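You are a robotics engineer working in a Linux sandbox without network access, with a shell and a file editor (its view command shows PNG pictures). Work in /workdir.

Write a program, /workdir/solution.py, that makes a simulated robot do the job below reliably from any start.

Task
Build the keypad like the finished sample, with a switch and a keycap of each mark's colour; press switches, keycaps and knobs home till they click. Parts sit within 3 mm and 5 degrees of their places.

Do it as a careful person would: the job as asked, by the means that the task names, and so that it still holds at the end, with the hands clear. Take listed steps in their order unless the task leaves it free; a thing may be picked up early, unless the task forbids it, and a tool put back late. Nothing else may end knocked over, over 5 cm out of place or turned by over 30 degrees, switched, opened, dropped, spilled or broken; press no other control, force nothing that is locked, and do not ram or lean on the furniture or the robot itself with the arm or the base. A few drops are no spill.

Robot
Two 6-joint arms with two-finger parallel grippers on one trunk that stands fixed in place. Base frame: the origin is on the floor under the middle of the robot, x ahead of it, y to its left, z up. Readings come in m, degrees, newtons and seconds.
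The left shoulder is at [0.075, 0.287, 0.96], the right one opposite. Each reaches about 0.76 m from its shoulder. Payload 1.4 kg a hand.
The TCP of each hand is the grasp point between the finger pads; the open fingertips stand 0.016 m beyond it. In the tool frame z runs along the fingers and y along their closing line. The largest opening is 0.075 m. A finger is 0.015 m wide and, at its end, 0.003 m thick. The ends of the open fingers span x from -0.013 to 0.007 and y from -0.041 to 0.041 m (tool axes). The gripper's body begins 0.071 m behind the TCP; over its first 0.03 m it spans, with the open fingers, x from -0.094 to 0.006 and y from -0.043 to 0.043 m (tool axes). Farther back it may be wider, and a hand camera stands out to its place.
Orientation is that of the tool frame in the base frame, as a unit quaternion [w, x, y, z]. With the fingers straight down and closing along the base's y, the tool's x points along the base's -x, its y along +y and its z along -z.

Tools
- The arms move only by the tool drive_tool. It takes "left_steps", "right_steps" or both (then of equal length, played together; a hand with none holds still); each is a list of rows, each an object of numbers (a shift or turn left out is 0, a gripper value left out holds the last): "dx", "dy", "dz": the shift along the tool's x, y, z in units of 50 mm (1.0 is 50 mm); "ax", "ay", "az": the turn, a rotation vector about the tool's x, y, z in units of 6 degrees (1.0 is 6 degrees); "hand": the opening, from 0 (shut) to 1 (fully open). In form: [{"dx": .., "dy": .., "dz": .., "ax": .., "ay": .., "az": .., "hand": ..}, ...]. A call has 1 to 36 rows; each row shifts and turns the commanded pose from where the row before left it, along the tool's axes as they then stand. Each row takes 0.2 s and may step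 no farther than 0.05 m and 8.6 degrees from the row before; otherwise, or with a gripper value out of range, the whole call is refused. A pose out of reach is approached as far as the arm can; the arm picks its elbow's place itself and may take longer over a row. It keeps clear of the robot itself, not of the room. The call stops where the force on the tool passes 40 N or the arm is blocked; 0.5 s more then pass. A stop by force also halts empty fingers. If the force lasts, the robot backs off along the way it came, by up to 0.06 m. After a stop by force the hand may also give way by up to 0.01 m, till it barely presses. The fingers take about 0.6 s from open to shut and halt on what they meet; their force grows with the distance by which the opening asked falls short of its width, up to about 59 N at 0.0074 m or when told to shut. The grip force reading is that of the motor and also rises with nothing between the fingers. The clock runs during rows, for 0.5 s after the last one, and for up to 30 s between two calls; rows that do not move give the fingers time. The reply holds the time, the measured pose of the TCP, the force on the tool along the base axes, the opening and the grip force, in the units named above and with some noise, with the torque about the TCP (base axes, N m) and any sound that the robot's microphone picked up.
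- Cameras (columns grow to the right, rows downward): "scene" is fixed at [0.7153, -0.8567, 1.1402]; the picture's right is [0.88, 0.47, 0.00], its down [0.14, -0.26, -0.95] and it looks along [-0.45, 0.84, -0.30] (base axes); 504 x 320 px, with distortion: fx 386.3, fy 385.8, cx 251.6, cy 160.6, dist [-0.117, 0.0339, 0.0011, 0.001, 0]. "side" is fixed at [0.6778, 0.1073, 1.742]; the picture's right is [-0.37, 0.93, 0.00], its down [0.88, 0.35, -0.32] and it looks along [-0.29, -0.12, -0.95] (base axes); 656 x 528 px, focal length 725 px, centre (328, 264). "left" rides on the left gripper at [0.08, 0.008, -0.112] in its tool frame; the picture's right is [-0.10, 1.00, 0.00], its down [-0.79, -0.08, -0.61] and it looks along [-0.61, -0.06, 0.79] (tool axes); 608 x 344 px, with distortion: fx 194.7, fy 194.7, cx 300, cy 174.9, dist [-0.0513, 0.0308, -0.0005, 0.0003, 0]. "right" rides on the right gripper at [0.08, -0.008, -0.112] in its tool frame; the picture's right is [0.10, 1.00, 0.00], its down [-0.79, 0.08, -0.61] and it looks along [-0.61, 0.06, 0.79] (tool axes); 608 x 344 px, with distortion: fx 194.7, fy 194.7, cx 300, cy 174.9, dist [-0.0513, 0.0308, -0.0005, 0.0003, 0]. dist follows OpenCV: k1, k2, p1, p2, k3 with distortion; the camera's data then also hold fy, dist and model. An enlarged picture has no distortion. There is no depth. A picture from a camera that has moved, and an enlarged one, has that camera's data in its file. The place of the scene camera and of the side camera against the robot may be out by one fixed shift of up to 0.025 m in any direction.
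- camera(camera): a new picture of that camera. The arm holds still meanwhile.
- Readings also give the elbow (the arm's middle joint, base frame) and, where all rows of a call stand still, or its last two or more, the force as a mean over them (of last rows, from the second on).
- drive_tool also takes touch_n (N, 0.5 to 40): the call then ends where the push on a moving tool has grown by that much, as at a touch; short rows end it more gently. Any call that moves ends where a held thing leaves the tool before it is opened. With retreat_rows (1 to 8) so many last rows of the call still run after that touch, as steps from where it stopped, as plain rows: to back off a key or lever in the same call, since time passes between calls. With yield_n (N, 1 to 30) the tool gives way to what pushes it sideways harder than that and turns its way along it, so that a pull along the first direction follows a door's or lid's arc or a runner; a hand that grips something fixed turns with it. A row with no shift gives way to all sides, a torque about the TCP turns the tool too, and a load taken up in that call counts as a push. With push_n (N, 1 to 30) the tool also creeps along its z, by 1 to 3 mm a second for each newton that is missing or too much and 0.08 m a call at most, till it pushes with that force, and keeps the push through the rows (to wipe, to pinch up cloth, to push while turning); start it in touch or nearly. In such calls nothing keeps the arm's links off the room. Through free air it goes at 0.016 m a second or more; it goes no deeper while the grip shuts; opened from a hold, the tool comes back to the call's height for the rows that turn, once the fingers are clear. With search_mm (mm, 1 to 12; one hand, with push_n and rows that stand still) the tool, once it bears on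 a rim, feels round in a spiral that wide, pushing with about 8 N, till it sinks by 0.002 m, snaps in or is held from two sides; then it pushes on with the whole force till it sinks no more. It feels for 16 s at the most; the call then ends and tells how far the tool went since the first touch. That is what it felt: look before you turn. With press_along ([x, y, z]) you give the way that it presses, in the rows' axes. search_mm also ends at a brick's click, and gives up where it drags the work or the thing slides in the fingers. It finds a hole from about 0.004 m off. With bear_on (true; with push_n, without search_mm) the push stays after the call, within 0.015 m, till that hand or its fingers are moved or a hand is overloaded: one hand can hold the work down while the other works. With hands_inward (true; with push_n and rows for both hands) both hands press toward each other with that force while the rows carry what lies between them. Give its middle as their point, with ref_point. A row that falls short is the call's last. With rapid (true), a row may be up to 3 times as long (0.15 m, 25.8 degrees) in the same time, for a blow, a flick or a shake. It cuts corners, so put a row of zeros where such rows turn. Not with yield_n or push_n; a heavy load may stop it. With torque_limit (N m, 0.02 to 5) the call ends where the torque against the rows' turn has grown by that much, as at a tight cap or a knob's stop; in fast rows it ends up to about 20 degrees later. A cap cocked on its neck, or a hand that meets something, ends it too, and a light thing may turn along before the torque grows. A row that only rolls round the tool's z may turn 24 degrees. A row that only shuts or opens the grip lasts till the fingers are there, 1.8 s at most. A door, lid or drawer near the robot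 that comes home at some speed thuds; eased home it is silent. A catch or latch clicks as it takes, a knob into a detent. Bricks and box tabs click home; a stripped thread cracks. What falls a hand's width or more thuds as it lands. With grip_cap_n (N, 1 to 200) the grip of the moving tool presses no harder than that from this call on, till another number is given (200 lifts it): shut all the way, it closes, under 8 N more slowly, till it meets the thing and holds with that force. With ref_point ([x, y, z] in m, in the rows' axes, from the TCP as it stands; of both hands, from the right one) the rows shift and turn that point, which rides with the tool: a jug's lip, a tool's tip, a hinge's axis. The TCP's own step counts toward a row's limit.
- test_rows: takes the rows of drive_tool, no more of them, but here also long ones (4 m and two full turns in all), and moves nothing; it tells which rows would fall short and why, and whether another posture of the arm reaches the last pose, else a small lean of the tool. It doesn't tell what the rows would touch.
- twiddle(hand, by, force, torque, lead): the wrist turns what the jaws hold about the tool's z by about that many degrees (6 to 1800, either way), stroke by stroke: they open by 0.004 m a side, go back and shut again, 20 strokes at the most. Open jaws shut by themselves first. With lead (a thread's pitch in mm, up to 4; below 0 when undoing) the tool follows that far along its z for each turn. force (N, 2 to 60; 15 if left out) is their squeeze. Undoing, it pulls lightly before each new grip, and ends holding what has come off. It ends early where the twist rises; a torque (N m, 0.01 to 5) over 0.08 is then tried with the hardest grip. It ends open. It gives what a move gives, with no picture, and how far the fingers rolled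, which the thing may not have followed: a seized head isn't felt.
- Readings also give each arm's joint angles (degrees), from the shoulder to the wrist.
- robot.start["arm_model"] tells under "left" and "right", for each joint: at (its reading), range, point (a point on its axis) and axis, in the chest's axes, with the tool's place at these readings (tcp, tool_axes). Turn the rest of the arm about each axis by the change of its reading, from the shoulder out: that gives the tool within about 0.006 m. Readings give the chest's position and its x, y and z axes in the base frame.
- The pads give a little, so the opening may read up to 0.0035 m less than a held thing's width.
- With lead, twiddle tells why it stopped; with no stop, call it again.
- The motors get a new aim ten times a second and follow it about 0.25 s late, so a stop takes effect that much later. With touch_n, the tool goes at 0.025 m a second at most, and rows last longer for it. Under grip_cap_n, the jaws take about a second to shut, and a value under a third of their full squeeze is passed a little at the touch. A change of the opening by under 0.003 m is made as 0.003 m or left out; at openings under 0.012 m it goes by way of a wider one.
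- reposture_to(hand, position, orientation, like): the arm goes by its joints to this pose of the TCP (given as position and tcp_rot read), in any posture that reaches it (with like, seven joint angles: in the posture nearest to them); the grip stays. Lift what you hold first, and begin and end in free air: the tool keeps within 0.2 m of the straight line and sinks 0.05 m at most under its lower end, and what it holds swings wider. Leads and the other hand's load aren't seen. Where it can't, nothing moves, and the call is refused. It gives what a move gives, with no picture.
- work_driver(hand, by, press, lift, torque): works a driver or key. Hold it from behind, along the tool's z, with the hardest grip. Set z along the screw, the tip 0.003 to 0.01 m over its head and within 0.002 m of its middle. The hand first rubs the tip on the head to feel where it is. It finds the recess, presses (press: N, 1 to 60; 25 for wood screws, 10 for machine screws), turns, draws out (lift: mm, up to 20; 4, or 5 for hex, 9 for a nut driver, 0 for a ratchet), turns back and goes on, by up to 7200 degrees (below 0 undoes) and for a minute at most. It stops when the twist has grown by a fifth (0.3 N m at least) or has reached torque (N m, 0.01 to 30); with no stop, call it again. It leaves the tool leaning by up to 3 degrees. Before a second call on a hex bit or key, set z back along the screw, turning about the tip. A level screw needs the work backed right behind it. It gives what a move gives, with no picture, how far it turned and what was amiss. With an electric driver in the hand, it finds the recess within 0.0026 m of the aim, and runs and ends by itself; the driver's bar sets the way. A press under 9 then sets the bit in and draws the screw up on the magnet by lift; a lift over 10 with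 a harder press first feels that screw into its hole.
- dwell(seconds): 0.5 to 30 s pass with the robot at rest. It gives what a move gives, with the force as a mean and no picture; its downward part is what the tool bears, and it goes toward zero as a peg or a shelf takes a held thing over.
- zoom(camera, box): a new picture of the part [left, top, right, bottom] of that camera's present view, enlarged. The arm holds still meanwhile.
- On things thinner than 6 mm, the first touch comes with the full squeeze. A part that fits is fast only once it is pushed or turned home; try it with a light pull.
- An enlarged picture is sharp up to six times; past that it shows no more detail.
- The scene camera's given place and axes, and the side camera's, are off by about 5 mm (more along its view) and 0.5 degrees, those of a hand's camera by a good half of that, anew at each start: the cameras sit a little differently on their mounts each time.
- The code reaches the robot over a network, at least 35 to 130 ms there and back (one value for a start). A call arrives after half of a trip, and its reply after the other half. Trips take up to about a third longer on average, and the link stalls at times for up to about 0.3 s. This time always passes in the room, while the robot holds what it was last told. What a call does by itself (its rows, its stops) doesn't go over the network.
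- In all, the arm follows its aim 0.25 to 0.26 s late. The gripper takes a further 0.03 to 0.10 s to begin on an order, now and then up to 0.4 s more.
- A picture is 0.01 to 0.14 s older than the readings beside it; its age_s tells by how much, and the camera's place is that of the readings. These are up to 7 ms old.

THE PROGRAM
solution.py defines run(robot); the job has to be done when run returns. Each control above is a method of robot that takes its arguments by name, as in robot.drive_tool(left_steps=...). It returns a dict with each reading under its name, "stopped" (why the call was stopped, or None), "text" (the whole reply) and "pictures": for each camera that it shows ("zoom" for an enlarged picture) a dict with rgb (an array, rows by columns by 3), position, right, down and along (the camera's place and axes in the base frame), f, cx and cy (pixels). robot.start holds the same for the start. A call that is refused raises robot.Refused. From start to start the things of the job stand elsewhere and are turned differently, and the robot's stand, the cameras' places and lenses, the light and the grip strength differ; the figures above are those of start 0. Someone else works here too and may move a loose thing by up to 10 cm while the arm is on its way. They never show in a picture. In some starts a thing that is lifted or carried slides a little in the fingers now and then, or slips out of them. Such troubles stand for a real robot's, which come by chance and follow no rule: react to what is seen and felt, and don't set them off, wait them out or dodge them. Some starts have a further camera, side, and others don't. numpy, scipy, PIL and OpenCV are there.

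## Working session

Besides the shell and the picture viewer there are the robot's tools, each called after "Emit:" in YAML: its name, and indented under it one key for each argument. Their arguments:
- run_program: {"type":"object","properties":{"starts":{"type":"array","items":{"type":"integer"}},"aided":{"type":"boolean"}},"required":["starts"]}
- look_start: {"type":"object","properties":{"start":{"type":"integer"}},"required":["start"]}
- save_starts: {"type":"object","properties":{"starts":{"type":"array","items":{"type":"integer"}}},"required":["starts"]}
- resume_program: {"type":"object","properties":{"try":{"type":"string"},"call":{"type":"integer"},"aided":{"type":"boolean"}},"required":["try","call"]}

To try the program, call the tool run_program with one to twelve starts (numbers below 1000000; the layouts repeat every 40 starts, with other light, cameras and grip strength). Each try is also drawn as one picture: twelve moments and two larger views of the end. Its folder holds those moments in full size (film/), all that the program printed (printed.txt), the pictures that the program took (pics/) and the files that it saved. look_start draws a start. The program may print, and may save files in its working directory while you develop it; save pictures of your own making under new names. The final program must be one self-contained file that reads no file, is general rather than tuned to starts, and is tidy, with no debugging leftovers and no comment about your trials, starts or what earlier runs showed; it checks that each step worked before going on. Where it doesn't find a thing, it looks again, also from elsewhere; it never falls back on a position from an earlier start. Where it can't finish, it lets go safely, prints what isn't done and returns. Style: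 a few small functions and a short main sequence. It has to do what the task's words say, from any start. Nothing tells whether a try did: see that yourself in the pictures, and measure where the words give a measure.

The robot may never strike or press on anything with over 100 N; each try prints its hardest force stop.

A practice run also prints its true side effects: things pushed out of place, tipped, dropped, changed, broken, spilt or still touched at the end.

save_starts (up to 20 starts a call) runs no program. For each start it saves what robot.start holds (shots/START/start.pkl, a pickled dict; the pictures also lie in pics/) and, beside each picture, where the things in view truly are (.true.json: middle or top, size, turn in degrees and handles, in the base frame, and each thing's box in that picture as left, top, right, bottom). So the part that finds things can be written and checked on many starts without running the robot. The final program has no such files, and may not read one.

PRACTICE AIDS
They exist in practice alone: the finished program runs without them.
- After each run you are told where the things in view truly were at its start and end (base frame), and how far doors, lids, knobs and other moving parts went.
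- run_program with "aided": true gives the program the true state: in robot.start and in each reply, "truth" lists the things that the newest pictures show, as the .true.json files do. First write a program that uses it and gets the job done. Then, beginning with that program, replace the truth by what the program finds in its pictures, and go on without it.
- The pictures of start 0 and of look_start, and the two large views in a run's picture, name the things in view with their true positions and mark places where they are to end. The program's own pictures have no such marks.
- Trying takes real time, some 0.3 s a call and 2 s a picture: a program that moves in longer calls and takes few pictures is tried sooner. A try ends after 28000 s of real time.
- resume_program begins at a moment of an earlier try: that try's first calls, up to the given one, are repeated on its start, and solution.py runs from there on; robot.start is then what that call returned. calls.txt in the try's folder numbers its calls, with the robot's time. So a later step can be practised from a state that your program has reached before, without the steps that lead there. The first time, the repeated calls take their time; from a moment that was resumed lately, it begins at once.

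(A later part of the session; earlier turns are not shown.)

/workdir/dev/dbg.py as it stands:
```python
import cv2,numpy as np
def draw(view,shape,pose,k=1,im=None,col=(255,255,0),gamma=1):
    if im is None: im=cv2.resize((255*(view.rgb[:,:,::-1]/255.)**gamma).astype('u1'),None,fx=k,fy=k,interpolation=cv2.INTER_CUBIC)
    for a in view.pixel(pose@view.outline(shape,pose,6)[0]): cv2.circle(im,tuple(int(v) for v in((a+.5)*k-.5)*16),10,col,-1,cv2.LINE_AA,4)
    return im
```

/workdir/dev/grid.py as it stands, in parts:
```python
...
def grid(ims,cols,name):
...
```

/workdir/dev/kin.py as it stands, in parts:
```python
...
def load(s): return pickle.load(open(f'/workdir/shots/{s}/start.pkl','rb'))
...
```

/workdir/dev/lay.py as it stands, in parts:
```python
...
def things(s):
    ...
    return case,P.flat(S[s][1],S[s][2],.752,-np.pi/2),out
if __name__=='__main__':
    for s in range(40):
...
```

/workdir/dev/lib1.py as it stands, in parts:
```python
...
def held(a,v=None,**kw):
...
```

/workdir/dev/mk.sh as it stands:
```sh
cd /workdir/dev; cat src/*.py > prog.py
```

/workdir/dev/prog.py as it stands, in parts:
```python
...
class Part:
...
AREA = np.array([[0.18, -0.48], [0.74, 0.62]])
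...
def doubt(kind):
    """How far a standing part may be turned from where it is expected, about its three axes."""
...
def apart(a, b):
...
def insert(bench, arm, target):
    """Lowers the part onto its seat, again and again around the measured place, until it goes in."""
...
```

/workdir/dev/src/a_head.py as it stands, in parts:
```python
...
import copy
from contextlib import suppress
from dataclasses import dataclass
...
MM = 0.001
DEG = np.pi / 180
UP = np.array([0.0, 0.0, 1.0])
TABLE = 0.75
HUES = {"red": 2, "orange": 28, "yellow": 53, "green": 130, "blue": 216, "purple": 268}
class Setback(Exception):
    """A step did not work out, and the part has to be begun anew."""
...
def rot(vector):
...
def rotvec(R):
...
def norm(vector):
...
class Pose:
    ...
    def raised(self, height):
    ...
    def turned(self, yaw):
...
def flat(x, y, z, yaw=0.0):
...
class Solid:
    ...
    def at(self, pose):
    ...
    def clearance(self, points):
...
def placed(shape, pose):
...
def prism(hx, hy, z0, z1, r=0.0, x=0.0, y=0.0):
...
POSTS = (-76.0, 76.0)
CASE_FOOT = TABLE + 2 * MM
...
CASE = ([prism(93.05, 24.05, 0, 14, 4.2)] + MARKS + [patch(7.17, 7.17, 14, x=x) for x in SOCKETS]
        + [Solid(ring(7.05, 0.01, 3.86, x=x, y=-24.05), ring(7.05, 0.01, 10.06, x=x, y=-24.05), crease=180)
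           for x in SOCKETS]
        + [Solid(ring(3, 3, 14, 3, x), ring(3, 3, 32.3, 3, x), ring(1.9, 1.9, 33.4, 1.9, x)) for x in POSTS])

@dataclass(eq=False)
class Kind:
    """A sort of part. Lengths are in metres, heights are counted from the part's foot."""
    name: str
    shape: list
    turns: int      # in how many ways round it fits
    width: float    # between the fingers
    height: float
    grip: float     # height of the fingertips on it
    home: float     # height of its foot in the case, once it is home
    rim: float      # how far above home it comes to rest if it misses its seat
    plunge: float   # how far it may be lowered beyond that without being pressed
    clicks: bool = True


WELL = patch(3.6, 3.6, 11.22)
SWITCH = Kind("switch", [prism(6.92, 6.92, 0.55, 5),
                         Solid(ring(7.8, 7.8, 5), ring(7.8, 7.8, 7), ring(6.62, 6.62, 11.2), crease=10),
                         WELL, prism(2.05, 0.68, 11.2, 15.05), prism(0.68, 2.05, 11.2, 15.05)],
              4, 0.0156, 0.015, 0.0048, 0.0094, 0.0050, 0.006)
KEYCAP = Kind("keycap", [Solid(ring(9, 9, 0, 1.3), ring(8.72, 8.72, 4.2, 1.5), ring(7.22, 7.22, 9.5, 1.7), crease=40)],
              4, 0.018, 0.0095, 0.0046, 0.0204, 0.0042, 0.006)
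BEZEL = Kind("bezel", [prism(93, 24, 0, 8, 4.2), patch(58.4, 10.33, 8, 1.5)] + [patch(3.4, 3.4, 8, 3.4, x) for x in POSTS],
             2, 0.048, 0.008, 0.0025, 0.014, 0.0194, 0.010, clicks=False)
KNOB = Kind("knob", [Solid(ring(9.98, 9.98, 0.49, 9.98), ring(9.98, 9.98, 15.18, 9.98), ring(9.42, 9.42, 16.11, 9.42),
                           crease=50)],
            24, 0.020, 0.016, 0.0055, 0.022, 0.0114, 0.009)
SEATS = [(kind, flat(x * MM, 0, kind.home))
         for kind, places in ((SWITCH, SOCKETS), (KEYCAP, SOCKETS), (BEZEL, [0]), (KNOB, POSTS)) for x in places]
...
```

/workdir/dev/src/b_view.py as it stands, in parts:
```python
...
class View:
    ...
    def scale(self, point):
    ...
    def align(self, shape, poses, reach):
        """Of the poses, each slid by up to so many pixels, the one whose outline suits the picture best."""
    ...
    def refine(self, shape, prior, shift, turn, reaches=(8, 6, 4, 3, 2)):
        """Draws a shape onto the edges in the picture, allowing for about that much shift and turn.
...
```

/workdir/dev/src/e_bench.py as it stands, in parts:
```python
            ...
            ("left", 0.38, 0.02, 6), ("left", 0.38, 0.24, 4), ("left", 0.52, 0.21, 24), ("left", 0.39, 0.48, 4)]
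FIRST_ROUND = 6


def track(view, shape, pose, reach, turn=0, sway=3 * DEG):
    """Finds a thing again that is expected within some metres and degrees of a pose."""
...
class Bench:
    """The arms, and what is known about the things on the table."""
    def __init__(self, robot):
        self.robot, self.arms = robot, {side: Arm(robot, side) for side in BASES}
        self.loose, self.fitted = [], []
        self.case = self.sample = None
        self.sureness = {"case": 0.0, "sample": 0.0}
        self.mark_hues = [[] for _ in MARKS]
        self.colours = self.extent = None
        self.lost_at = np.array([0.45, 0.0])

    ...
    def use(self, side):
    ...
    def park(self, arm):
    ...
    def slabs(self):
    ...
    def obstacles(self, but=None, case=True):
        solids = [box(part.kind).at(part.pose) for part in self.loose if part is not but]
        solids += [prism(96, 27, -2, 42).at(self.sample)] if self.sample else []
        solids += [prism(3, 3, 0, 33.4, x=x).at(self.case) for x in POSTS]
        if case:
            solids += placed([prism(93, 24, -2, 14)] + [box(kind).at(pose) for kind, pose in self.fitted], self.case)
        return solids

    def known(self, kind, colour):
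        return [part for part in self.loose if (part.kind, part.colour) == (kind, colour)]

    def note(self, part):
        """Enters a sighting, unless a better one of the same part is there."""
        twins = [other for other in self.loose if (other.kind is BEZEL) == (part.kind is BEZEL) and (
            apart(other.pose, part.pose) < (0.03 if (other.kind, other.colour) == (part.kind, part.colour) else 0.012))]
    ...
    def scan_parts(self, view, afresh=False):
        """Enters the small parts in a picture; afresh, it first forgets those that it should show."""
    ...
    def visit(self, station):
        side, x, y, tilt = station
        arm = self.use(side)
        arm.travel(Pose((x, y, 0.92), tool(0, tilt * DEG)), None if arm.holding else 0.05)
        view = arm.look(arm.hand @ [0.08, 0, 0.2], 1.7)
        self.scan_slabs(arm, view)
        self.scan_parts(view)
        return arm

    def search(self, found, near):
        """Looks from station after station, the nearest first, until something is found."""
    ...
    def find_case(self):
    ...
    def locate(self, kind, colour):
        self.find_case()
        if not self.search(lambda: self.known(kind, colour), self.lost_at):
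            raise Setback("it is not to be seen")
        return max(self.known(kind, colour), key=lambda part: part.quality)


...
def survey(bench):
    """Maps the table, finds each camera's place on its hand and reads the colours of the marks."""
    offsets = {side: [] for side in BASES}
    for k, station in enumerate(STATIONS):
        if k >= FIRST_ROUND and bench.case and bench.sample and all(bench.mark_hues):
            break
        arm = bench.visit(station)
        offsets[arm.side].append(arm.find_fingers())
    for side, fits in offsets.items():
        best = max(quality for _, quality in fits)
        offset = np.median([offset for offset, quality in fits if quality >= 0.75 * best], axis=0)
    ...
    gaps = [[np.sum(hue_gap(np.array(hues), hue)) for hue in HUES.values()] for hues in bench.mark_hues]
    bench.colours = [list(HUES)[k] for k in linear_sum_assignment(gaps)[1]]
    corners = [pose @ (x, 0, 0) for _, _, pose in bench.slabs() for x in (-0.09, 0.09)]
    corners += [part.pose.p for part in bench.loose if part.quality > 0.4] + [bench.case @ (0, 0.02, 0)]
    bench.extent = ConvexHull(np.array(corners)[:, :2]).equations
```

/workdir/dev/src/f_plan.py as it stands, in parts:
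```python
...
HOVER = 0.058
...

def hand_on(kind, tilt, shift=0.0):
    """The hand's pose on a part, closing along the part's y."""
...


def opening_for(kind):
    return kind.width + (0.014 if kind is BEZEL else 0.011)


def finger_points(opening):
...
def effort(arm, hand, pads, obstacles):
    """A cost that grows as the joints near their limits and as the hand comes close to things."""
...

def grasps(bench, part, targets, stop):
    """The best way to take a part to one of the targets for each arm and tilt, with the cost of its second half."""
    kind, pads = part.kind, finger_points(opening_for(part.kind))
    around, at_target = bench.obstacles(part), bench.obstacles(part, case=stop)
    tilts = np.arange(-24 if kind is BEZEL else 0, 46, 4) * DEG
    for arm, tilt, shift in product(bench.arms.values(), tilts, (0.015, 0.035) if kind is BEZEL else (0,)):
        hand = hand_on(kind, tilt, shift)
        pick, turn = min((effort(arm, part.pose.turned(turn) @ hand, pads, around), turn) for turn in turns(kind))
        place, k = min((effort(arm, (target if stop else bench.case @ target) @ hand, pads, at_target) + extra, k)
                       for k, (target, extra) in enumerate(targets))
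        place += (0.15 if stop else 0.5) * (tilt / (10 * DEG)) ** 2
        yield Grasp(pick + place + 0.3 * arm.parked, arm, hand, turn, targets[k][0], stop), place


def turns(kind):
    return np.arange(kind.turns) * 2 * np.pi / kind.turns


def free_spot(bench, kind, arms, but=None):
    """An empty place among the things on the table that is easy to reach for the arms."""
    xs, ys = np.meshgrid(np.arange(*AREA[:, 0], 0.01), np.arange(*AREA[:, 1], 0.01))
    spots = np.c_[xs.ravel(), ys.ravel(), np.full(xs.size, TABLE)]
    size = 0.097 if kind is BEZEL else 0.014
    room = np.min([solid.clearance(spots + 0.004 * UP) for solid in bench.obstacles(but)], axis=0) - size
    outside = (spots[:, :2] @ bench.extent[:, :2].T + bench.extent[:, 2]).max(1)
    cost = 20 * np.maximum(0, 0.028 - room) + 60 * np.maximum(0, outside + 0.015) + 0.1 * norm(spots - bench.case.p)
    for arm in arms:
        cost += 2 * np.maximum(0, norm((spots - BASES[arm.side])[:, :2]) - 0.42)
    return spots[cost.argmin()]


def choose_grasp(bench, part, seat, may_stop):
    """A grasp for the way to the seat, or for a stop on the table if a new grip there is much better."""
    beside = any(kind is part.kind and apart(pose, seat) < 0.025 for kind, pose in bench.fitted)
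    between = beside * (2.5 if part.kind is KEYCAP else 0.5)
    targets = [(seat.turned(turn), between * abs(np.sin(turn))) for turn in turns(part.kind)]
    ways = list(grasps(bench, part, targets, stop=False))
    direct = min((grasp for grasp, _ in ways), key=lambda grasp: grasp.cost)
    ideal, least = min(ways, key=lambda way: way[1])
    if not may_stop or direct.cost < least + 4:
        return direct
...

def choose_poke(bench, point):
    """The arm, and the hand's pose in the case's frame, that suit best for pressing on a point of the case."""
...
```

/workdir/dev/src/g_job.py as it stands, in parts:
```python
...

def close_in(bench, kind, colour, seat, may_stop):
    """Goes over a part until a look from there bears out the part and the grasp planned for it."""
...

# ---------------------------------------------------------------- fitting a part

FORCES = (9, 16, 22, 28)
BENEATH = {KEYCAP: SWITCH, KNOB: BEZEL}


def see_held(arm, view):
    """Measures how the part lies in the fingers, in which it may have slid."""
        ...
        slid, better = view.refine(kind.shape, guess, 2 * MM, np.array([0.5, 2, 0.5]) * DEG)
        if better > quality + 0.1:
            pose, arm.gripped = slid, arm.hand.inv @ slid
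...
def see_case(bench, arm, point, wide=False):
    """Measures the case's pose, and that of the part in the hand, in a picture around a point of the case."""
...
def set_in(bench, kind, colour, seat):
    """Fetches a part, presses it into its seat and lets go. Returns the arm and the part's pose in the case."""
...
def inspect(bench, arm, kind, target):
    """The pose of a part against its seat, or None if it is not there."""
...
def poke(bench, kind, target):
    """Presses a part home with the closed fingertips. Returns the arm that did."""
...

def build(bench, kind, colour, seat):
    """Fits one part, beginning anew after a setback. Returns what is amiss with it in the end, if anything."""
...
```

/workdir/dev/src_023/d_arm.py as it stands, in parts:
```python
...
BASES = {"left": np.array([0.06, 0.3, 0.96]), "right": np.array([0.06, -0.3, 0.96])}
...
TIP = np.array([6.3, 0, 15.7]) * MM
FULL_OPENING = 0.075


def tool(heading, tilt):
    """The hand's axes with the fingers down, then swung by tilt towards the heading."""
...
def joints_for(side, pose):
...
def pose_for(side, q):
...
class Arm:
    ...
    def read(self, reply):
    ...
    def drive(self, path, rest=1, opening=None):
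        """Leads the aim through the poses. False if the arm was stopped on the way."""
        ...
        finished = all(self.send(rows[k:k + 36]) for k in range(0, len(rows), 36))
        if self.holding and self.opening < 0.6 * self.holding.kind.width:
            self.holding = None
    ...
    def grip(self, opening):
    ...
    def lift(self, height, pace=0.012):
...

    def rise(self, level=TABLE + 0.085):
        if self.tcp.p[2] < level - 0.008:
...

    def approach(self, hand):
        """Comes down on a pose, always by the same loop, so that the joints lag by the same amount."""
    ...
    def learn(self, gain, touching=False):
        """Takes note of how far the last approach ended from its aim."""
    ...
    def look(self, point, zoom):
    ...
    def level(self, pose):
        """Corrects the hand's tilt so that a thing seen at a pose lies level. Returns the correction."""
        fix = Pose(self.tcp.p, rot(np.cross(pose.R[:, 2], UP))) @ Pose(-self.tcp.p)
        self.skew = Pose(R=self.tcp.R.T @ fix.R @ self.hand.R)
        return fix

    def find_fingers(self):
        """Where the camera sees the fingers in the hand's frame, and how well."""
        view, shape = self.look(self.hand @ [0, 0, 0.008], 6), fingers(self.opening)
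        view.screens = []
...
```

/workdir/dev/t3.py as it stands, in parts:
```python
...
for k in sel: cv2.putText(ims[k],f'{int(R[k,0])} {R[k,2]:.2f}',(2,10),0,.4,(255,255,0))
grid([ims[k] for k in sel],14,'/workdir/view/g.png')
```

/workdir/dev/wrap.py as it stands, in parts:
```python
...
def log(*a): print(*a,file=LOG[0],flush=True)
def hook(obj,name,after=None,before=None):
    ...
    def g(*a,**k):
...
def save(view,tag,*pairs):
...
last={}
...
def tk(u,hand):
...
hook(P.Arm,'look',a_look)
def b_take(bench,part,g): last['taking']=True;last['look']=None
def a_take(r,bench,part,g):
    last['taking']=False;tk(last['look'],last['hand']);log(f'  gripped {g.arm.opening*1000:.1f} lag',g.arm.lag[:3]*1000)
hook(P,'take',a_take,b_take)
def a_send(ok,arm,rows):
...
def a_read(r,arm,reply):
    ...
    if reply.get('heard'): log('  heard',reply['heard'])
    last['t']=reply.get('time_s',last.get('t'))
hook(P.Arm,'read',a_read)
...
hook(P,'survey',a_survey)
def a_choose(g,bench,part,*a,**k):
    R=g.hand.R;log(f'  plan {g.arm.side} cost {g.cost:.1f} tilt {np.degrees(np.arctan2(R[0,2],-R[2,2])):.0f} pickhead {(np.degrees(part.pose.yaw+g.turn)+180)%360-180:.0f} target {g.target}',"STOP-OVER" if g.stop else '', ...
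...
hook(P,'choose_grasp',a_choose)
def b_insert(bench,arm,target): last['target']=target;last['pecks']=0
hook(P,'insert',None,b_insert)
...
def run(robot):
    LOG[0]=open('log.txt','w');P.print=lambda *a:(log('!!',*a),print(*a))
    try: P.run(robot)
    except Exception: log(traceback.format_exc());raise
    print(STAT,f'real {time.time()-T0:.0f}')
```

```bash
cd /workdir/dev; python3 - <<'EOF'
def sub(p,*pairs):
    s=open(p).read()
    for a,b in pairs:
        assert s.count(a)==1,(p,a,s.count(a))
        s=s.replace(a,b)
    open(p,'w').write(s)
open('ed.py','w').write('''def sub(p,*pairs):
    s=open(p).read()
    for a,b in pairs:
        assert s.count(a)==1,(p,a,s.count(a))
        s=s.replace(a,b)
    open(p,'w').write(s)
def between(p,a,b,new):
    s=open(p).read();i=s.index(a);j=s.index(b,i) if b else len(s)
    open(p,'w').write(s[:i]+new+s[j:])
''')
from ed import between
sub('src/a_head.py',
('''    home: float     # height of its foot in the case, once it is home
    rim: float      # how far above home it comes to rest if it misses its seat
    plunge: float   # how far it may be lowered beyond that without being pressed
    clicks: bool = True
''','''    home: float = 0.0    # height of its foot in the case, once it is home
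    rim: float = 0.0     # how far above home it comes to rest if it misses its seat
    plunge: float = 0.0  # how far it may be lowered beyond that without being pressed
    clicks: bool = True

    @cached_property
    def points(self):
        return np.vstack([solid.points for solid in self.shape])

    @property
    def large(self):
        return self.name in ("bezel", "case")
'''),
('from contextlib import suppress','from contextlib import contextmanager'))

sub('src/d_arm.py',
('self.opening < 0.6 * self.holding.kind.width','self.opening < 0.4 * self.holding.kind.width'),
('''        fix = Pose(self.tcp.p, rot(np.cross(pose.R[:, 2], UP))) @ Pose(-self.tcp.p)
        self.skew = Pose(R=self.tcp.R.T @ fix.R @ self.hand.R)
        return fix
''','''        fix = Pose(self.tcp.p, rot(np.cross(pose.R[:, 2], UP))) @ Pose(-self.tcp.p)
        skew = self.tcp.R.T @ fix.R @ self.hand.R
        if norm(rotvec(skew)) > 10 * DEG:
            return Pose()
        self.skew = Pose(R=skew)
        return fix
'''),
('FULL_OPENING = 0.075\n','FULL_OPENING = 0.075\nCLEAR = TABLE + 0.065\n'))
between('src/d_arm.py','    def rise(self','    def approach(','''    def bottom(self, tcp):
        """The height of the lowest point of the fingers and of what they hold."""
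        points = np.vstack([TIP, self.held @ self.holding.kind.points]) if self.holding else TIP[None]
        return (tcp @ self.skew @ points)[:, 2].min()

    def rise(self, level=CLEAR):
        if self.bottom(self.tcp) < level - 0.008:
            self.lift(level + 4 * MM - self.bottom(self.aim))

    def travel(self, hand, opening=None):
        """Rises clear of the things on the table, then swings the joints to a pose in free air."""
        goal = hand @ self.skew.inv
        for _ in range(4):
            self.rise(min(CLEAR, self.bottom(goal)) if apart(goal, self.tcp) < 0.03 else CLEAR)
            start, end = joints_for(self.side, self.aim), joints_for(self.side, goal)
            n = int(max(np.abs(end - start).max() / 0.09, norm(goal.p - self.aim.p) / 0.03)) + 1
            floors = np.linspace(self.bottom(self.aim), self.bottom(goal), n + 1)[1:]
            path = [pose_for(self.side, q) for q in np.linspace(start, end, n + 1)[1:]]
            path = [pose.raised(max(0, z - self.bottom(pose))) for pose, z in zip(path, floors)]
            if self.drive(path, 2, opening) and self.on_aim():
                return
            self.aim = self.tcp
        raise Setback("the arm does not get there")

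    def on_aim(self):
        gap = self.aim.inv @ self.tcp
        return norm(gap.p) < 0.025 and norm(rotvec(gap.R)) < 8 * DEG

''')

sub('src/e_bench.py',
('''        self.case = self.sample = None
''','''        self.case = self.sample = self.site = None
'''),
('''        solids += [prism(96, 27, -2, 42).at(self.sample)] if self.sample else []
''','''        solids += [prism(96, 27, -2, 42).at(self.sample)] if self.sample else []
'''),
('''    corners = [pose @ (x, 0, 0) for _, _, pose in bench.slabs() for x in (-0.09, 0.09)]
    corners += [part.pose.p for part in bench.loose if part.quality > 0.4] + [bench.case @ (0, 0.02, 0)]
    bench.extent = ConvexHull(np.array(corners)[:, :2]).equations
''','''    points = [pose @ corner for _, _, pose in bench.slabs() for corner in FOOTPRINT]
    points += [part.pose.p for part in bench.loose if part.quality > 0.45]
    bench.extent = np.min(points, axis=0)[:2], np.max(points, axis=0)[:2]
'''),
('FIRST_ROUND = 6\n','FIRST_ROUND = 6\nFOOTPRINT = np.array([(x, y, 0) for x in np.linspace(-93, 93, 7) for y in (-24, 24)]) * MM\n'),
('''    def known(self''','''    def outside(self, points):
        """How far points lie beyond the part of the table on which things were seen."""
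        return np.maximum(self.extent[0] - points[..., :2], points[..., :2] - self.extent[1]).max(-1)

    def known(self'''),
('''        arm.travel(Pose((x, y, 0.92), tool(0, tilt * DEG)), None if arm.holding else 0.05)
        view = arm.look(arm.hand @ [0.08, 0, 0.2], 1.7)
''','''        arm.travel(Pose((x, y, 0.92), tool(0, tilt * DEG)), None if arm.holding else 0.05)
        view = arm.look(arm.hand @ [0.08, 0, 0.2], 1.7)
'''))

between('src/f_plan.py','@dataclass','def hand_on(','''@dataclass
class Grasp:
    cost: float
    arm: Arm
    part: Part
    pose: Pose      # of the part as it lies, turned so that the fingers close along its y
    hand: Pose      # in the frame of that pose
    target: Pose    # of that pose: in the case's frame for a seat, in the base frame for a stop on the table
    stop: bool


''')
sub('src/f_plan.py',('return kind.width + (0.014 if kind is BEZEL else 0.011)','return kind.width + (0.016 if kind.large else 0.011)'))
between('src/f_plan.py','def grasps(','def choose_poke(','''def grasps(bench, part, targets, stop):
    """The best way to take a part to one of the targets for each arm and tilt, with the cost of its second half."""
    kind, pads = part.kind, finger_points(opening_for(part.kind))
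    around, at_target = bench.obstacles(part), bench.obstacles(part, case=stop)
    tilts = np.arange(-24 if kind is BEZEL else 0, 46, 4) * DEG
    poses = [part.pose.turned(turn) for turn in turns(kind)]
    for arm, tilt, shift in product(bench.arms.values(), tilts, (0.015, 0.035) if kind is BEZEL else (0,)):
        hand = hand_on(kind, tilt, shift)
        picks = [effort(arm, pose @ hand, pads, around) + 0.2 * turn_between(pose @ hand, arm.hand) for pose in poses]
        places = [effort(arm, (target if stop else bench.case @ target) @ hand, pads, at_target) + extra
                  for target, extra in targets]
        place = min(places) + (0.15 if stop else 0.8) * (tilt / (10 * DEG)) ** 2
        yield Grasp(min(picks) + place + 0.3 * arm.parked, arm, part, poses[np.argmin(picks)], hand,
                    targets[np.argmin(places)][0], stop), place


def turns(kind):
    return np.arange(kind.turns) * 2 * np.pi / kind.turns


def turn_between(a, b):
    return norm(rotvec(a.R @ b.R.T))


def table_grid():
    xs, ys = np.meshgrid(np.arange(*AREA[:, 0], 0.01), np.arange(*AREA[:, 1], 0.01))
    return np.c_[xs.ravel(), ys.ravel(), np.full(xs.size, TABLE)]


def distance(points, side):
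    return norm((points - BASES[side])[..., :2])


def nearest_side(point):
    return min(BASES, key=lambda side: distance(point, side))


def grasp_aside(bench, part, side):
    """A grasp that takes a part to an empty place on the table, within easy reach of an arm."""
    spots, goal = table_grid(), bench.site or bench.case
    obstacles = bench.obstacles(part) + [prism(104, 35, -2, 14).at(goal)]
    room = np.min([solid.clearance(spots + 0.004 * UP) for solid in obstacles], axis=0)
    cost = 30 * np.maximum(0, (0.125 if part.kind.large else 0.042) - room) + 0.1 * norm(spots - goal.p)
    cost += 60 * np.maximum(0, bench.outside(spots) + (0.05 if part.kind.large else 0.02))
    for arm in (side, nearest_side(part.pose.p)):
        cost += 2 * np.maximum(0, distance(spots, arm) - 0.42)
    targets = [(flat(*spots[cost.argmin()], yaw * DEG), 0) for yaw in range(-90, 91, 30)]
    return min((grasp for grasp, _ in grasps(bench, part, targets, stop=True)), key=lambda grasp: grasp.cost)


def choose_grasp(bench, part, seat, may_stop):
    """A grasp for the way to the seat, or for a stop on the table if a new grip there is much better."""
    beside = any(kind is part.kind and apart(pose, seat) < 0.025 for kind, pose in bench.fitted)
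    between = beside * (30 if part.kind is KEYCAP else 4)
    targets = [(seat.turned(turn), between * abs(np.sin(turn))) for turn in turns(part.kind)]
    ways = list(grasps(bench, part, targets, stop=False))
    direct = min((grasp for grasp, _ in ways), key=lambda grasp: grasp.cost)
    ideal, least = min(ways, key=lambda way: way[1])
    if not may_stop or direct.cost < least + 4:
        return direct
    detour = grasp_aside(bench, part, ideal.arm.side)
    return detour if detour.cost + least + 4 < direct.cost else direct


def strain(points, easy):
    """For each arm, a cost that grows as points lie beyond a distance that is easy to reach."""
    reach = np.array([distance(points, side) for side in BASES])
    return (np.maximum(0, np.maximum(reach - easy, 0.26 - reach)) / 0.035) ** 2


def in_the_way(bench, centres, R):
    """For each loose part, whether it lies where the case would stand at each of the centres."""
    return np.array([(np.abs((part.pose.p - centres) @ R)[..., :2] < (0.123, 0.054)).all(-1) & (not part.kind.large)
                     for part in bench.loose])


def assembly_cost(bench, centres, R):
    """How hard it is to bring all parts to their seats, with the case at each of the centres."""
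    total = 0
    for (kind, seat), colour in zip(SEATS, bench.colours):
        fitting = strain(centres + R @ seat.p, 0.45)
        part = bench.best(kind, colour)
        picking = strain(part.pose.p, 0.48)[:, None] if part else np.zeros((2, 1))
        total += np.minimum((fitting + picking).min(0), fitting.min(0) + picking.min(0) + 1.5)
    return total


def work_site(bench):
    """The place on the table where the case is best worked on; None if that is where it stands."""
    case, centres = bench.case, table_grid() + (CASE_FOOT - TABLE) * UP
    fixed = [prism(112, 62, -2, 42).at(bench.sample)] if bench.sample else []
    fixed += [prism(108, 46, -2, 8).at(part.pose) for part in bench.loose if part.kind.large]
    best, site = assembly_cost(bench, case.p[None], case.R)[0] - 8, None
    for turn in np.arange(-90, 91, 15) * DEG:
        R = rot((case.yaw + turn) * UP)
        rims = centres[:, None] + FOOTPRINT @ R.T
        cost = assembly_cost(bench, centres, R) + 4 * in_the_way(bench, centres, R).sum(0) + turn ** 2
        cost += np.min([strain(case @ (x * MM, 0, 0), 0.52)[:, None] + strain(centres + R[:, 0] * x * MM, 0.48)
                        for x in POSTS], axis=(0, 1))
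        cost[bench.outside(rims).max(1) > 0.005] = np.inf
        for solid in fixed:
            cost[solid.clearance(rims).min(1) < 0] = np.inf
        if cost.min() < best:
            best, site = cost.min(), Pose(centres[cost.argmin()], R)
    return site


def grasp_case(bench):
    """A grasp on one of the case's posts that takes it to the work site."""
    ways, pads = [], finger_points(0.022)
    around = bench.obstacles(case=False)[:-len(POSTS)]
    for x, heading in product(POSTS, np.arange(0, 360, 15) * DEG):
        frame = flat(x * MM, 0, 0, heading)
        kind = Kind("case", placed(CASE, frame.inv), 1, 0.006, 0.033, 0.018)
        part = Part(kind, "grey", bench.case @ frame, 1.0)
        for arm, tilt in product(bench.arms.values(), np.arange(0, 46, 5) * DEG):
            hand = hand_on(kind, tilt)
            cost = 0.3 * (tilt / (10 * DEG)) ** 2 + 3 * np.cos(heading) ** 2
            for case in (bench.case, bench.site):
                cost += effort(arm, case @ frame @ hand, pads, around + [prism(3, 3, 0, 33.4, x=-x).at(case)])
            ways.append(Grasp(cost, arm, part, part.pose, hand, bench.site @ frame, True))
    return min(ways, key=lambda grasp: grasp.cost)


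''')
sub('src/e_bench.py',
('''    def known(self, kind, colour):
        return [part for part in self.loose if (part.kind, part.colour) == (kind, colour)]
''','''    def known(self, kind, colour):
        return [part for part in self.loose if (part.kind, part.colour) == (kind, colour)]

    def best(self, kind, colour):
        return max(self.known(kind, colour), key=lambda part: part.quality, default=None)
'''),
('''        if not self.search(lambda: self.known(kind, colour), self.lost_at):
            raise Setback("it is not to be seen")
        return max(self.known(kind, colour), key=lambda part: part.quality)
''','''        if not self.search(lambda: self.best(kind, colour), self.lost_at):
            raise Setback("it is not to be seen")
        return self.best(kind, colour)
'''),
('''    bench.colours = [list(HUES)[k] for k in linear_sum_assignment(gaps)[1]]
''','''    bench.colours = [list(HUES)[k] for k in linear_sum_assignment(gaps)[1]] * 2 + ["white", "brass", "brass"]
'''))

between('src/g_job.py','def close_in(','# ---------------------------------------------------------------- fitting','''def close_in(bench, plan):
    """Goes over a part until a look from there bears out the part and the grasp that is planned for it."""
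    arm = None
    for visit in range(7):
        grasp = plan()
        part, hover = grasp.part, (grasp.pose @ grasp.hand).raised(HOVER)
        in_sight = grasp.arm is arm and apart(hover, arm.hand) < 0.05 and part.quality > 0.45
        in_sight = in_sight and (visit > 2 or turn_between(hover, arm.hand) < 35 * DEG)
        arm = bench.use(grasp.arm.side)
        arm.travel(hover, opening_for(part.kind))
        if in_sight:
            return grasp
        bench.lost_at = part.pose.p
        if part.kind.name == "case":
            see_case(bench, arm, bench.case.inv @ part.pose.p, wide=True)
            continue
        view = arm.look(part.pose.p, 1.7 if part.kind.large else 2.2)
        bench.loose.remove(part)
        if part.kind is BEZEL:
            pose, quality = track(view, BEZEL.shape, part.pose, 0.035, 8)
            if quality > 0.5:
                bench.note(Part(BEZEL, part.colour, arm.level(pose) @ pose, quality))
        else:
            bench.scan_parts(view, afresh=True)
    raise Setback("it is not where it was seen")


def take(bench, grasp):
    """Closes the fingers on a part, once the camera shows it between them as planned."""
    arm, part, kind, pose = grasp.arm, grasp.part, grasp.part.kind, grasp.pose
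    bench.loose = [other for other in bench.loose if other is not part
                   and (kind is KNOB or other not in bench.known(kind, part.colour))]
    for step in range(7):
        arm.approach((pose @ grasp.hand).raised(0.016 if step == 0 else 0))
        arm.learn(0.8 if step == 0 else 0.5)
        view = arm.look(pose @ [0, 0, kind.grip + 3 * MM], 2 if kind.large else 6)
        guesses = [pose] if step or kind is KNOB else [pose.turned(k * DEG) for k in (-4, -2, 0, 2, 4)]
        guess = view.align(kind.shape, guesses, int((0.009 if step == 0 else 0.004) * view.scale(pose.p)))
        pose, quality = view.refine(kind.shape, flat(*guess.p, guess.yaw), 0.01, doubt(kind), (12, 8, 6, 4, 3, 2))
        if quality < 0.35:
            raise Setback("it is not where it was seen")
        miss = np.abs((pose.inv @ arm.hand).p - grasp.hand.p)
        if step and np.all(miss < np.array([1.5, 2.5, 0.55 if kind.turns == 4 else 1.0]) * MM * (0.85 + 0.15 * step)):
            break
    else:
        raise Setback("the hand does not get round it")
    held, part.pose = arm.hand.inv @ pose, flat(*pose.p, pose.yaw)
    arm.grip(0)
    if not -3.8 * MM < arm.opening - kind.width < 2 * MM:
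        arm.grip(opening_for(kind))
        raise Setback("the fingers missed it")
    arm.holding = part
    arm.held = arm.gripped = Pose(held.p * [1, 0, 1], rot(np.cross(held.R[:, 1], [0, 1, 0])) @ held.R)


def let_go(arm, by):
    arm.holding = None
    arm.grip(arm.opening + by)
    arm.rise()


def put_down(bench, arm, pose):
    part = arm.holding
    arm.travel(flat(*pose.p[:2], TABLE + HOVER, pose.yaw) @ arm.held.inv)
    if part.kind.name == "case":
        see_held(arm, arm.look(arm.hand @ arm.held.p, 1.8))
    arm.lift(-HOVER - 0.014, pace=0.007)
    pose = arm.hand @ arm.held
    if part.kind.name == "case":
        bench.case = flat(*pose.p, pose.yaw) @ part.kind.shape_frame
    else:
        bench.note(Part(part.kind, part.colour, flat(*pose.p[:2], TABLE, pose.yaw), 1.0))
    let_go(arm, 0.012)


def move(bench, plan):
    """Takes a part, and sets it down again if the plan is for a stop on the table."""
    grasp = close_in(bench, plan)
    take(bench, grasp)
    if grasp.stop:
        put_down(bench, grasp.arm, grasp.target)
    return grasp


def fetch(bench, kind, colour, seat):
    """Gets a part into the hand that is to fit it. Returns that arm and the part's pose in the case."""
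    for stops in range(3):
        grasp = move(bench, lambda: choose_grasp(bench, bench.locate(kind, colour), seat, may_stop=stops < 2))
        if not grasp.stop:
            return grasp.arm, grasp.target


def clear_site(bench):
    """A grasp that takes one of the parts off the work site."""
    parts = blockers(bench)
    if not parts:
        raise Setback("the place is empty after all")
    return grasp_aside(bench, max(parts, key=lambda part: part.quality), nearest_side(bench.site.p))


def blockers(bench):
    return [part for part, there in zip(bench.loose, in_the_way(bench, bench.site.p, bench.site.R)) if there]


def draw_case_near(bench):
    """Carries the case to where the arms can work on it upright and press hard, after clearing that place."""
    checked = None
    for _ in range(14):
        with setbacks(bench, "case"):
            bench.find_case()
            bench.site = site = work_site(bench)
            if not site:
                return
            if not checked or apart(site, checked) > 0.05:
                bench.visit((nearest_side(site.p), site.p[0] + 0.03, site.p[1], 4))
                checked = site
            elif blockers(bench):
                move(bench, lambda: clear_site(bench))
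            else:
                checked = None
                arm = move(bench, lambda: grasp_case(bench)).arm
                arm.grip(0.05)
                see_case(bench, arm, bench.case.inv @ arm.hand.p * [0.5, 0, 0], wide=True)
    bench.site = None


''')
between('src/g_job.py','def build(',None,'''@contextmanager
def setbacks(bench, subject):
    """Reports a setback, raises the hands and puts back what they hold, so that the step can be begun anew."""
    try:
        yield
    except (Setback, bench.robot.Refused) as setback:
        print(f"{subject}: {setback}")
        for arm in bench.arms.values():
            with suppress(Setback, bench.robot.Refused):
                if not arm.parked:
                    bench.lost_at = arm.hand.p
                    arm.rise()
                if arm.holding:
                    put_down(bench, bench.use(arm.side), arm.holding.pose)


def build(bench, kind, colour, seat):
    """Fits one part, beginning anew after a setback. True once it is home."""
    before, target, pokes = bench.clicks, None, 0
    for _ in range(8):
        with setbacks(bench, f"{colour} {kind.name}"):
            if target:
                bench.find_case()
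                pokes, arm = pokes + 1, poke(bench, kind, target)
            else:
                arm, target = set_in(bench, kind, colour, seat)
            pose = inspect(bench, arm, kind, target)
            clicked = bench.clicks > before
            if not pose and not clicked:
                target = None
                raise Setback("it is not in its seat")
            if clicked or not kind.clicks or pokes >= 3:
                bench.fitted.append((kind, target))
                return clicked or not kind.clicks
    return False


def supported(bench, kind, seat):
    """Whether the part that goes beneath one is there."""
    beneath = {KEYCAP: SWITCH, KNOB: BEZEL}.get(kind)
    return not beneath or any(other is beneath and (other.large or apart(pose, seat) < MM) for other, pose in bench.fitted)


def run(robot):
    bench = Bench(robot)
    with setbacks(bench, "Not done, the keypad"):
        survey(bench)
        draw_case_near(bench)
        for (kind, seat), colour in zip(SEATS, bench.colours):
            if not (supported(bench, kind, seat) and build(bench, kind, colour, seat)):
                print(f"Not done: {colour} {kind.name}")
    for arm in bench.arms.values():
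        with setbacks(bench, f"{arm.side} arm"):
            bench.park(arm)
''')
sub('src/a_head.py',('from contextlib import contextmanager','from contextlib import contextmanager, suppress'),
('''    clicks: bool = True

''','''    clicks: bool = True
    case: Pose = None    # for the case taken by a post: the case's own frame

'''))
sub('src/g_job.py',('BENEATH = {KEYCAP: SWITCH, KNOB: BEZEL}\n',''),
('''    if part.kind.name == "case":
        see_held''','''    if part.kind.case:
        see_held'''),
('''    if part.kind.name == "case":
        bench.case = flat(*pose.p, pose.yaw) @ part.kind.shape_frame''','''    if part.kind.case:
        bench.case = flat(*pose.p, pose.yaw) @ part.kind.case'''),
('''        if part.kind.name == "case":
            see_case''','''        if part.kind.case:
            see_case'''),
('if better > quality + 0.1:','if better > max(quality + 0.15, 0.6):'))
sub('src/f_plan.py',('1, 0.006, 0.033, 0.018)','1, 0.006, 0.033, 0.018, case=frame.inv)'))
EOF
sh mk.sh; cat > t5.py <<'EOF'
from lay import *
import time,sys
class R:
    def __init__(s,st): s.start=st
def bench_for(s):
    b=P.Bench(R(kin.load(s)));b.case,b.sample,b.loose=things(s);b.colours=['green','red','blue','yellow','purple','orange']*2+['white','brass','brass']
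    pts=[p@c for _,_,p in b.slabs() for c in P.FOOTPRINT]+[p.pose.p for p in b.loose];b.extent=np.min(pts,0)[:2],np.max(pts,0)[:2]
    return b
if __name__=='__main__':
  ims=[]
  for s in range(int(sys.argv[1]),int(sys.argv[2])):
    b=bench_for(s);t=time.time();b.site=P.work_site(b);t1=time.time()-t
    im=np.zeros((200,380,3),'u1');px=lambda p:(int((0.55-p[1])/0.0025),int((0.7-p[0])/0.0025))
    def rect(q,c): cv2.polylines(im,[np.array([px(q@k) for k in P.FOOTPRINT[[0,1,-1,-2]]])],True,c,1)
    rect(b.case,(128,128,128));rect(b.sample,(0,255,255))
    for p in b.loose:
        if p.kind is P.BEZEL: rect(p.pose,(255,255,255))
        else: cv2.circle(im,px(p.pose.p),4,{'switch':(255,100,0),'keycap':(0,200,0),'knob':(0,150,255)}[p.kind.name],-1)
    for B in P.BASES.values(): cv2.circle(im,px(B),int(.48/.0025),(60,60,60),1)
    o=f'{s}'
    if b.site:
        rect(b.site,(0,0,255));t=time.time();g=P.grasp_case(b);H=g.pose@g.hand;cv2.arrowedLine(im,px(g.pose@[-.05,0,0]),px(g.pose.p),(255,0,255));cv2.arrowedLine(im,px(g.target@[-.05,0,0]),px(g.target.p),(255,0,255))
        o+=f' n{len(P.blockers(b))} {g.arm.side[0]} c{g.cost:.0f} t{np.degrees(np.arctan2(g.hand.R[0,2],-g.hand.R[2,2])):.0f} A{P.assembly_cost(b,b.case.p[None],b.case.R)[0]:.0f}>{P.assembly_cost(b,b.site.p[None],b.site.R)[0]:.0f}'
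    cv2.putText(im,o,(3,14),0,.5,(255,255,255));cv2.rectangle(im,(0,0),(379,199),(80,80,80));ims.append(im)
  print(t1,time.time()-t)
  from grid import grid;grid(ims,5,'/workdir/view/g.png')
EOF
python3 t5.py 0 40
```

```text
0.43076300621032715 1.2919485569000244
```

View /workdir/view/g.png

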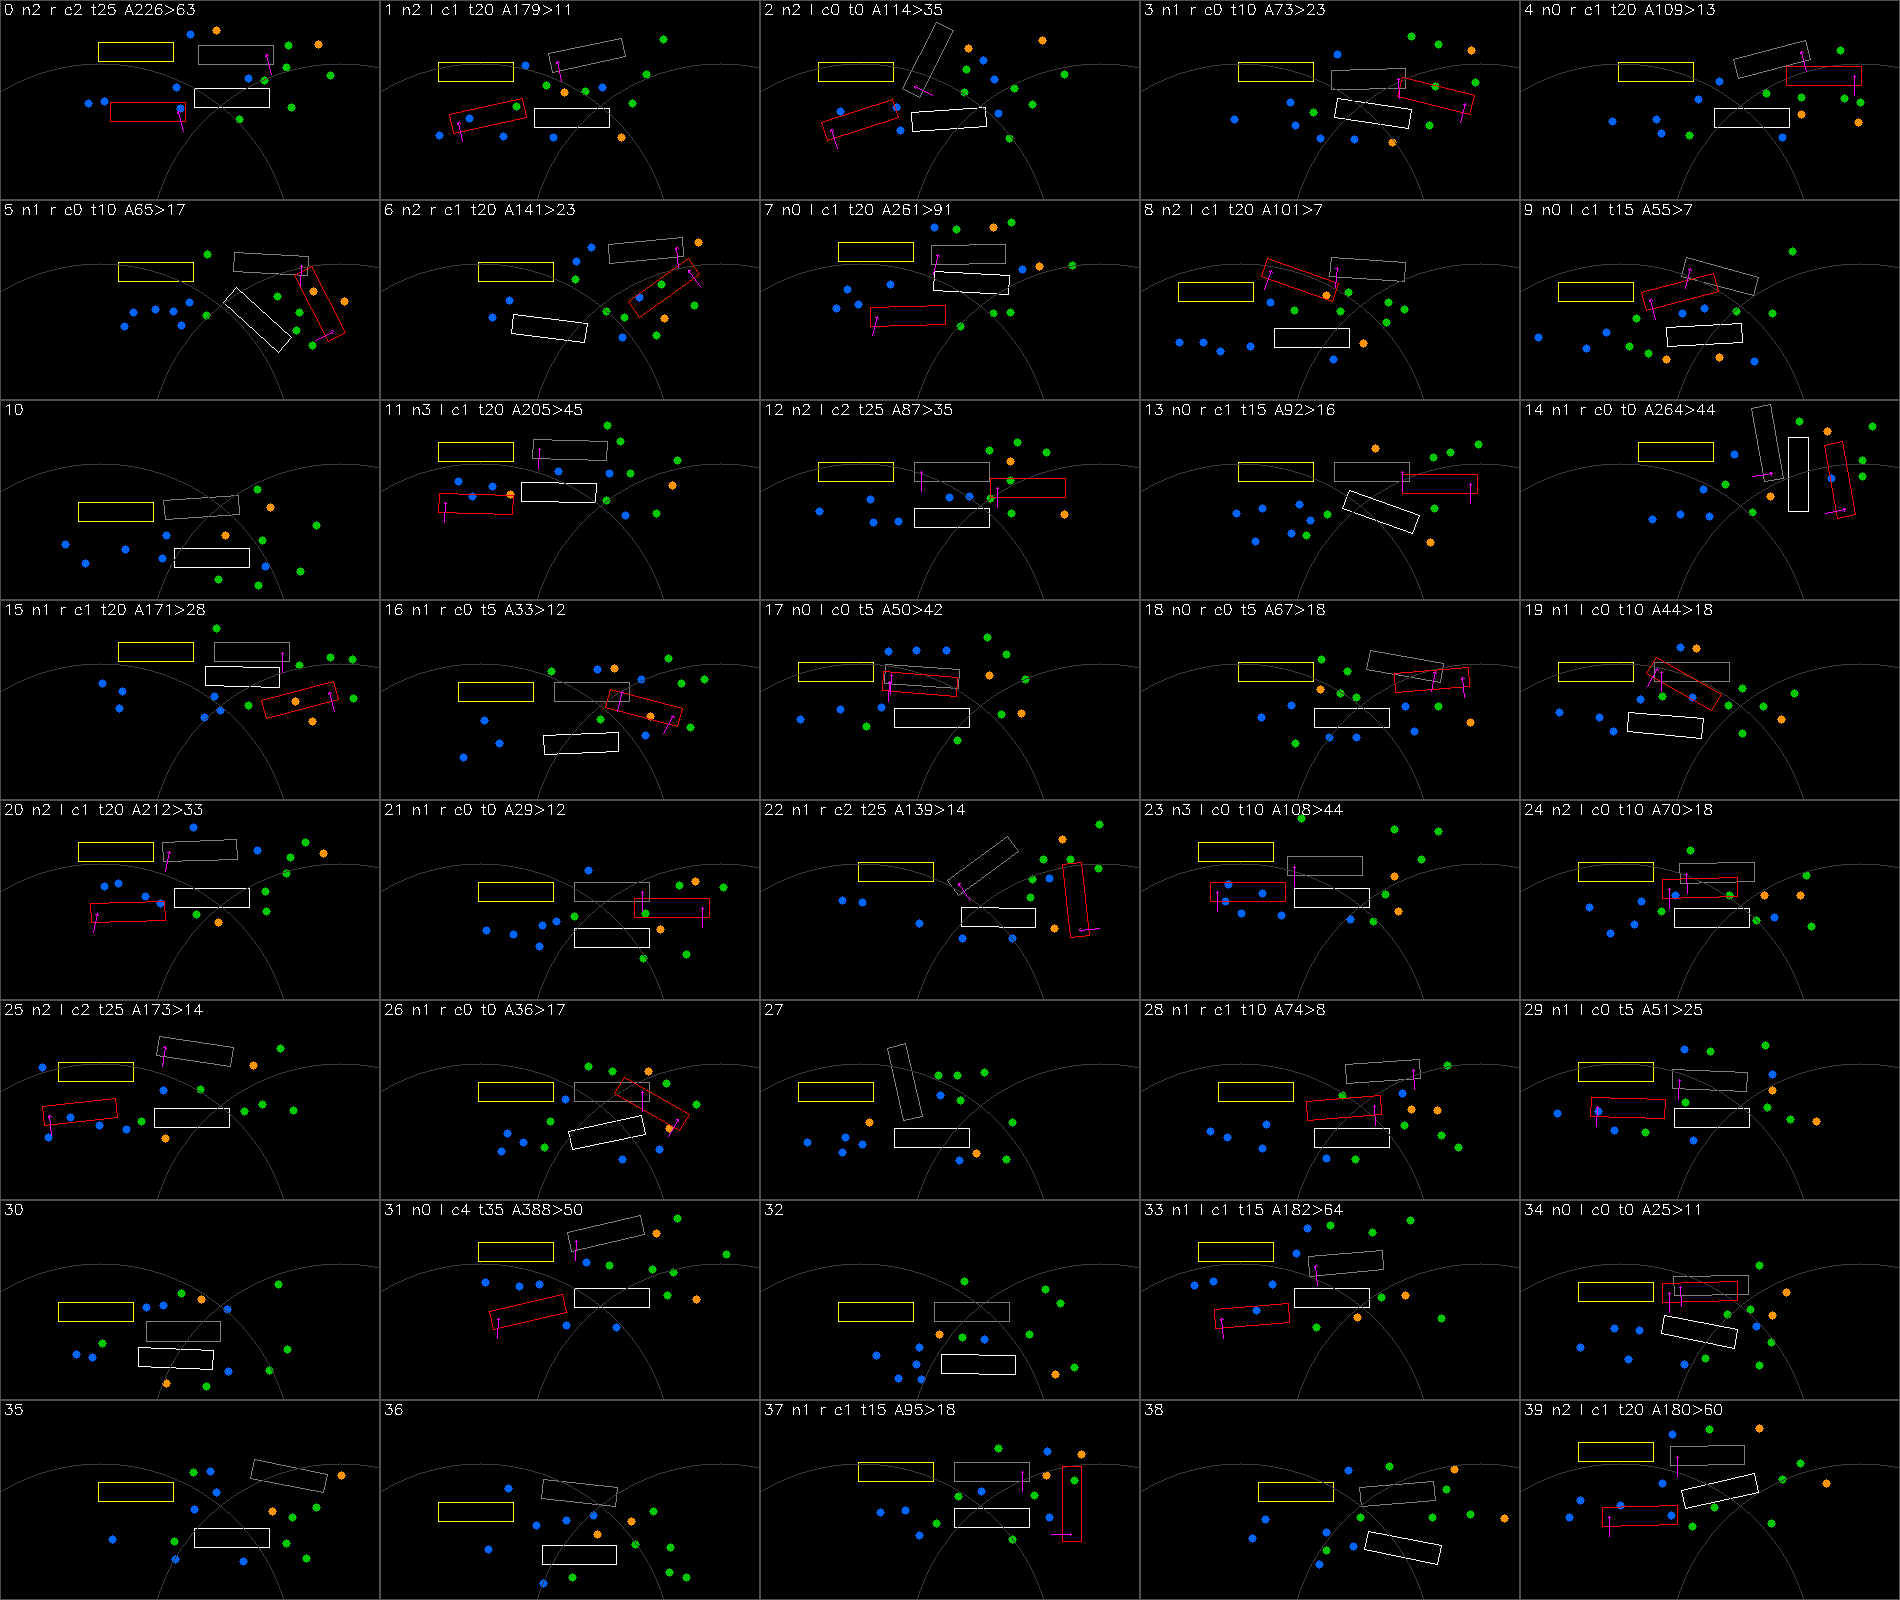

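```bash
cd /workdir/dev; python3 - <<'EOF'
from ed import *
sub('src/f_plan.py',('cost[bench.outside(rims).max(1) > 0.005] = np.inf','cost[bench.outside(rims).max(1) > -0.008] = np.inf'))
between('wrap.py','def b_take(','hook(P,\'take\'','''def b_take(bench,g):
    last['taking']=True;last['look']=None;R=g.hand.R
    log(f'  plan {g.part.colour} {g.part.kind.name} {g.arm.side} cost {g.cost:.1f} tilt {np.degrees(np.arctan2(R[0,2],-R[2,2])):.0f} from {g.pose} q{g.part.quality:.2f} to {g.target}',"STOP-OVER" if g.stop else '')
    if g.stop: STAT['relay']=STAT.get('relay',0)+1
def a_take(r,bench,g):
    last['taking']=False;tk(last['look'],last['hand']);log(f'  gripped {g.arm.opening*1000:.1f} lag',g.arm.lag[:3]*1000)
''')
between('wrap.py','def a_choose(','def b_insert','''def a_site(r,bench): log('site',r,'case',bench.case,f"t={last.get('t')}")
hook(P,'work_site',a_site)
def a_onaim(r,arm):
    if not r: log('  OFF AIM',arm.side,arm.aim,arm.tcp,[l for l in last['reply']['text'].split('\\n') if not l.startswith(('left','right','chest'))]);STAT['offaim']=STAT.get('offaim',0)+1
hook(P.Arm,'on_aim',a_onaim)
def a_held(r,arm,view):
    if arm.holding.kind.case:
        sc=view.screens;view.screens=sc[:2];log('   carried',save(view,'held',(arm.holding.kind.shape,arm.hand@arm.held)),[round(f[2],2) for f in view.fits],arm.hand@arm.held);view.screens=sc
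hook(P,'see_held',a_held)
''')
sub('wrap.py',("    last['t']=reply.get('time_s',last.get('t'))","    last['t']=reply.get('time_s',last.get('t'));last['reply']=reply"),
("    if arm.holding:\n        pairs","    if arm.holding and 'target' in last:\n        pairs"),
("def run(robot):\n","ONLY=None\ndef run(robot):\n    if ONLY is not None:\n        b=P.build;P.build=lambda bench,kind,colour,seat:b(bench,kind,colour,seat) if ONLY(kind,colour) else True;P.supported=lambda *a:True\n"),
("    P.print=lambda" if False else "P.print=lambda *a:(log('!!',*a),print(*a))","P.print=lambda *a:(log('!!',*a),last.__setitem__('taking',False),STAT.setdefault('setbacks',[]).append(a[0]))"),
("    print(STAT,f'real {time.time()-T0:.0f}')","    from collections import Counter\n    STAT['setbacks']=dict(Counter(STAT.get('setbacks',[])));print(STAT,f'real {time.time()-T0:.0f}');log('END',STAT)"))
EOF
sh mk.sh; python3 -c "import wrap"; cat > ../solution.py <<'EOF'
import sys; sys.path.insert(0,'/workdir/dev')
import wrap
wrap.ONLY=lambda kind,colour:False
run=wrap.run
EOF
```

```text
(no output)
```

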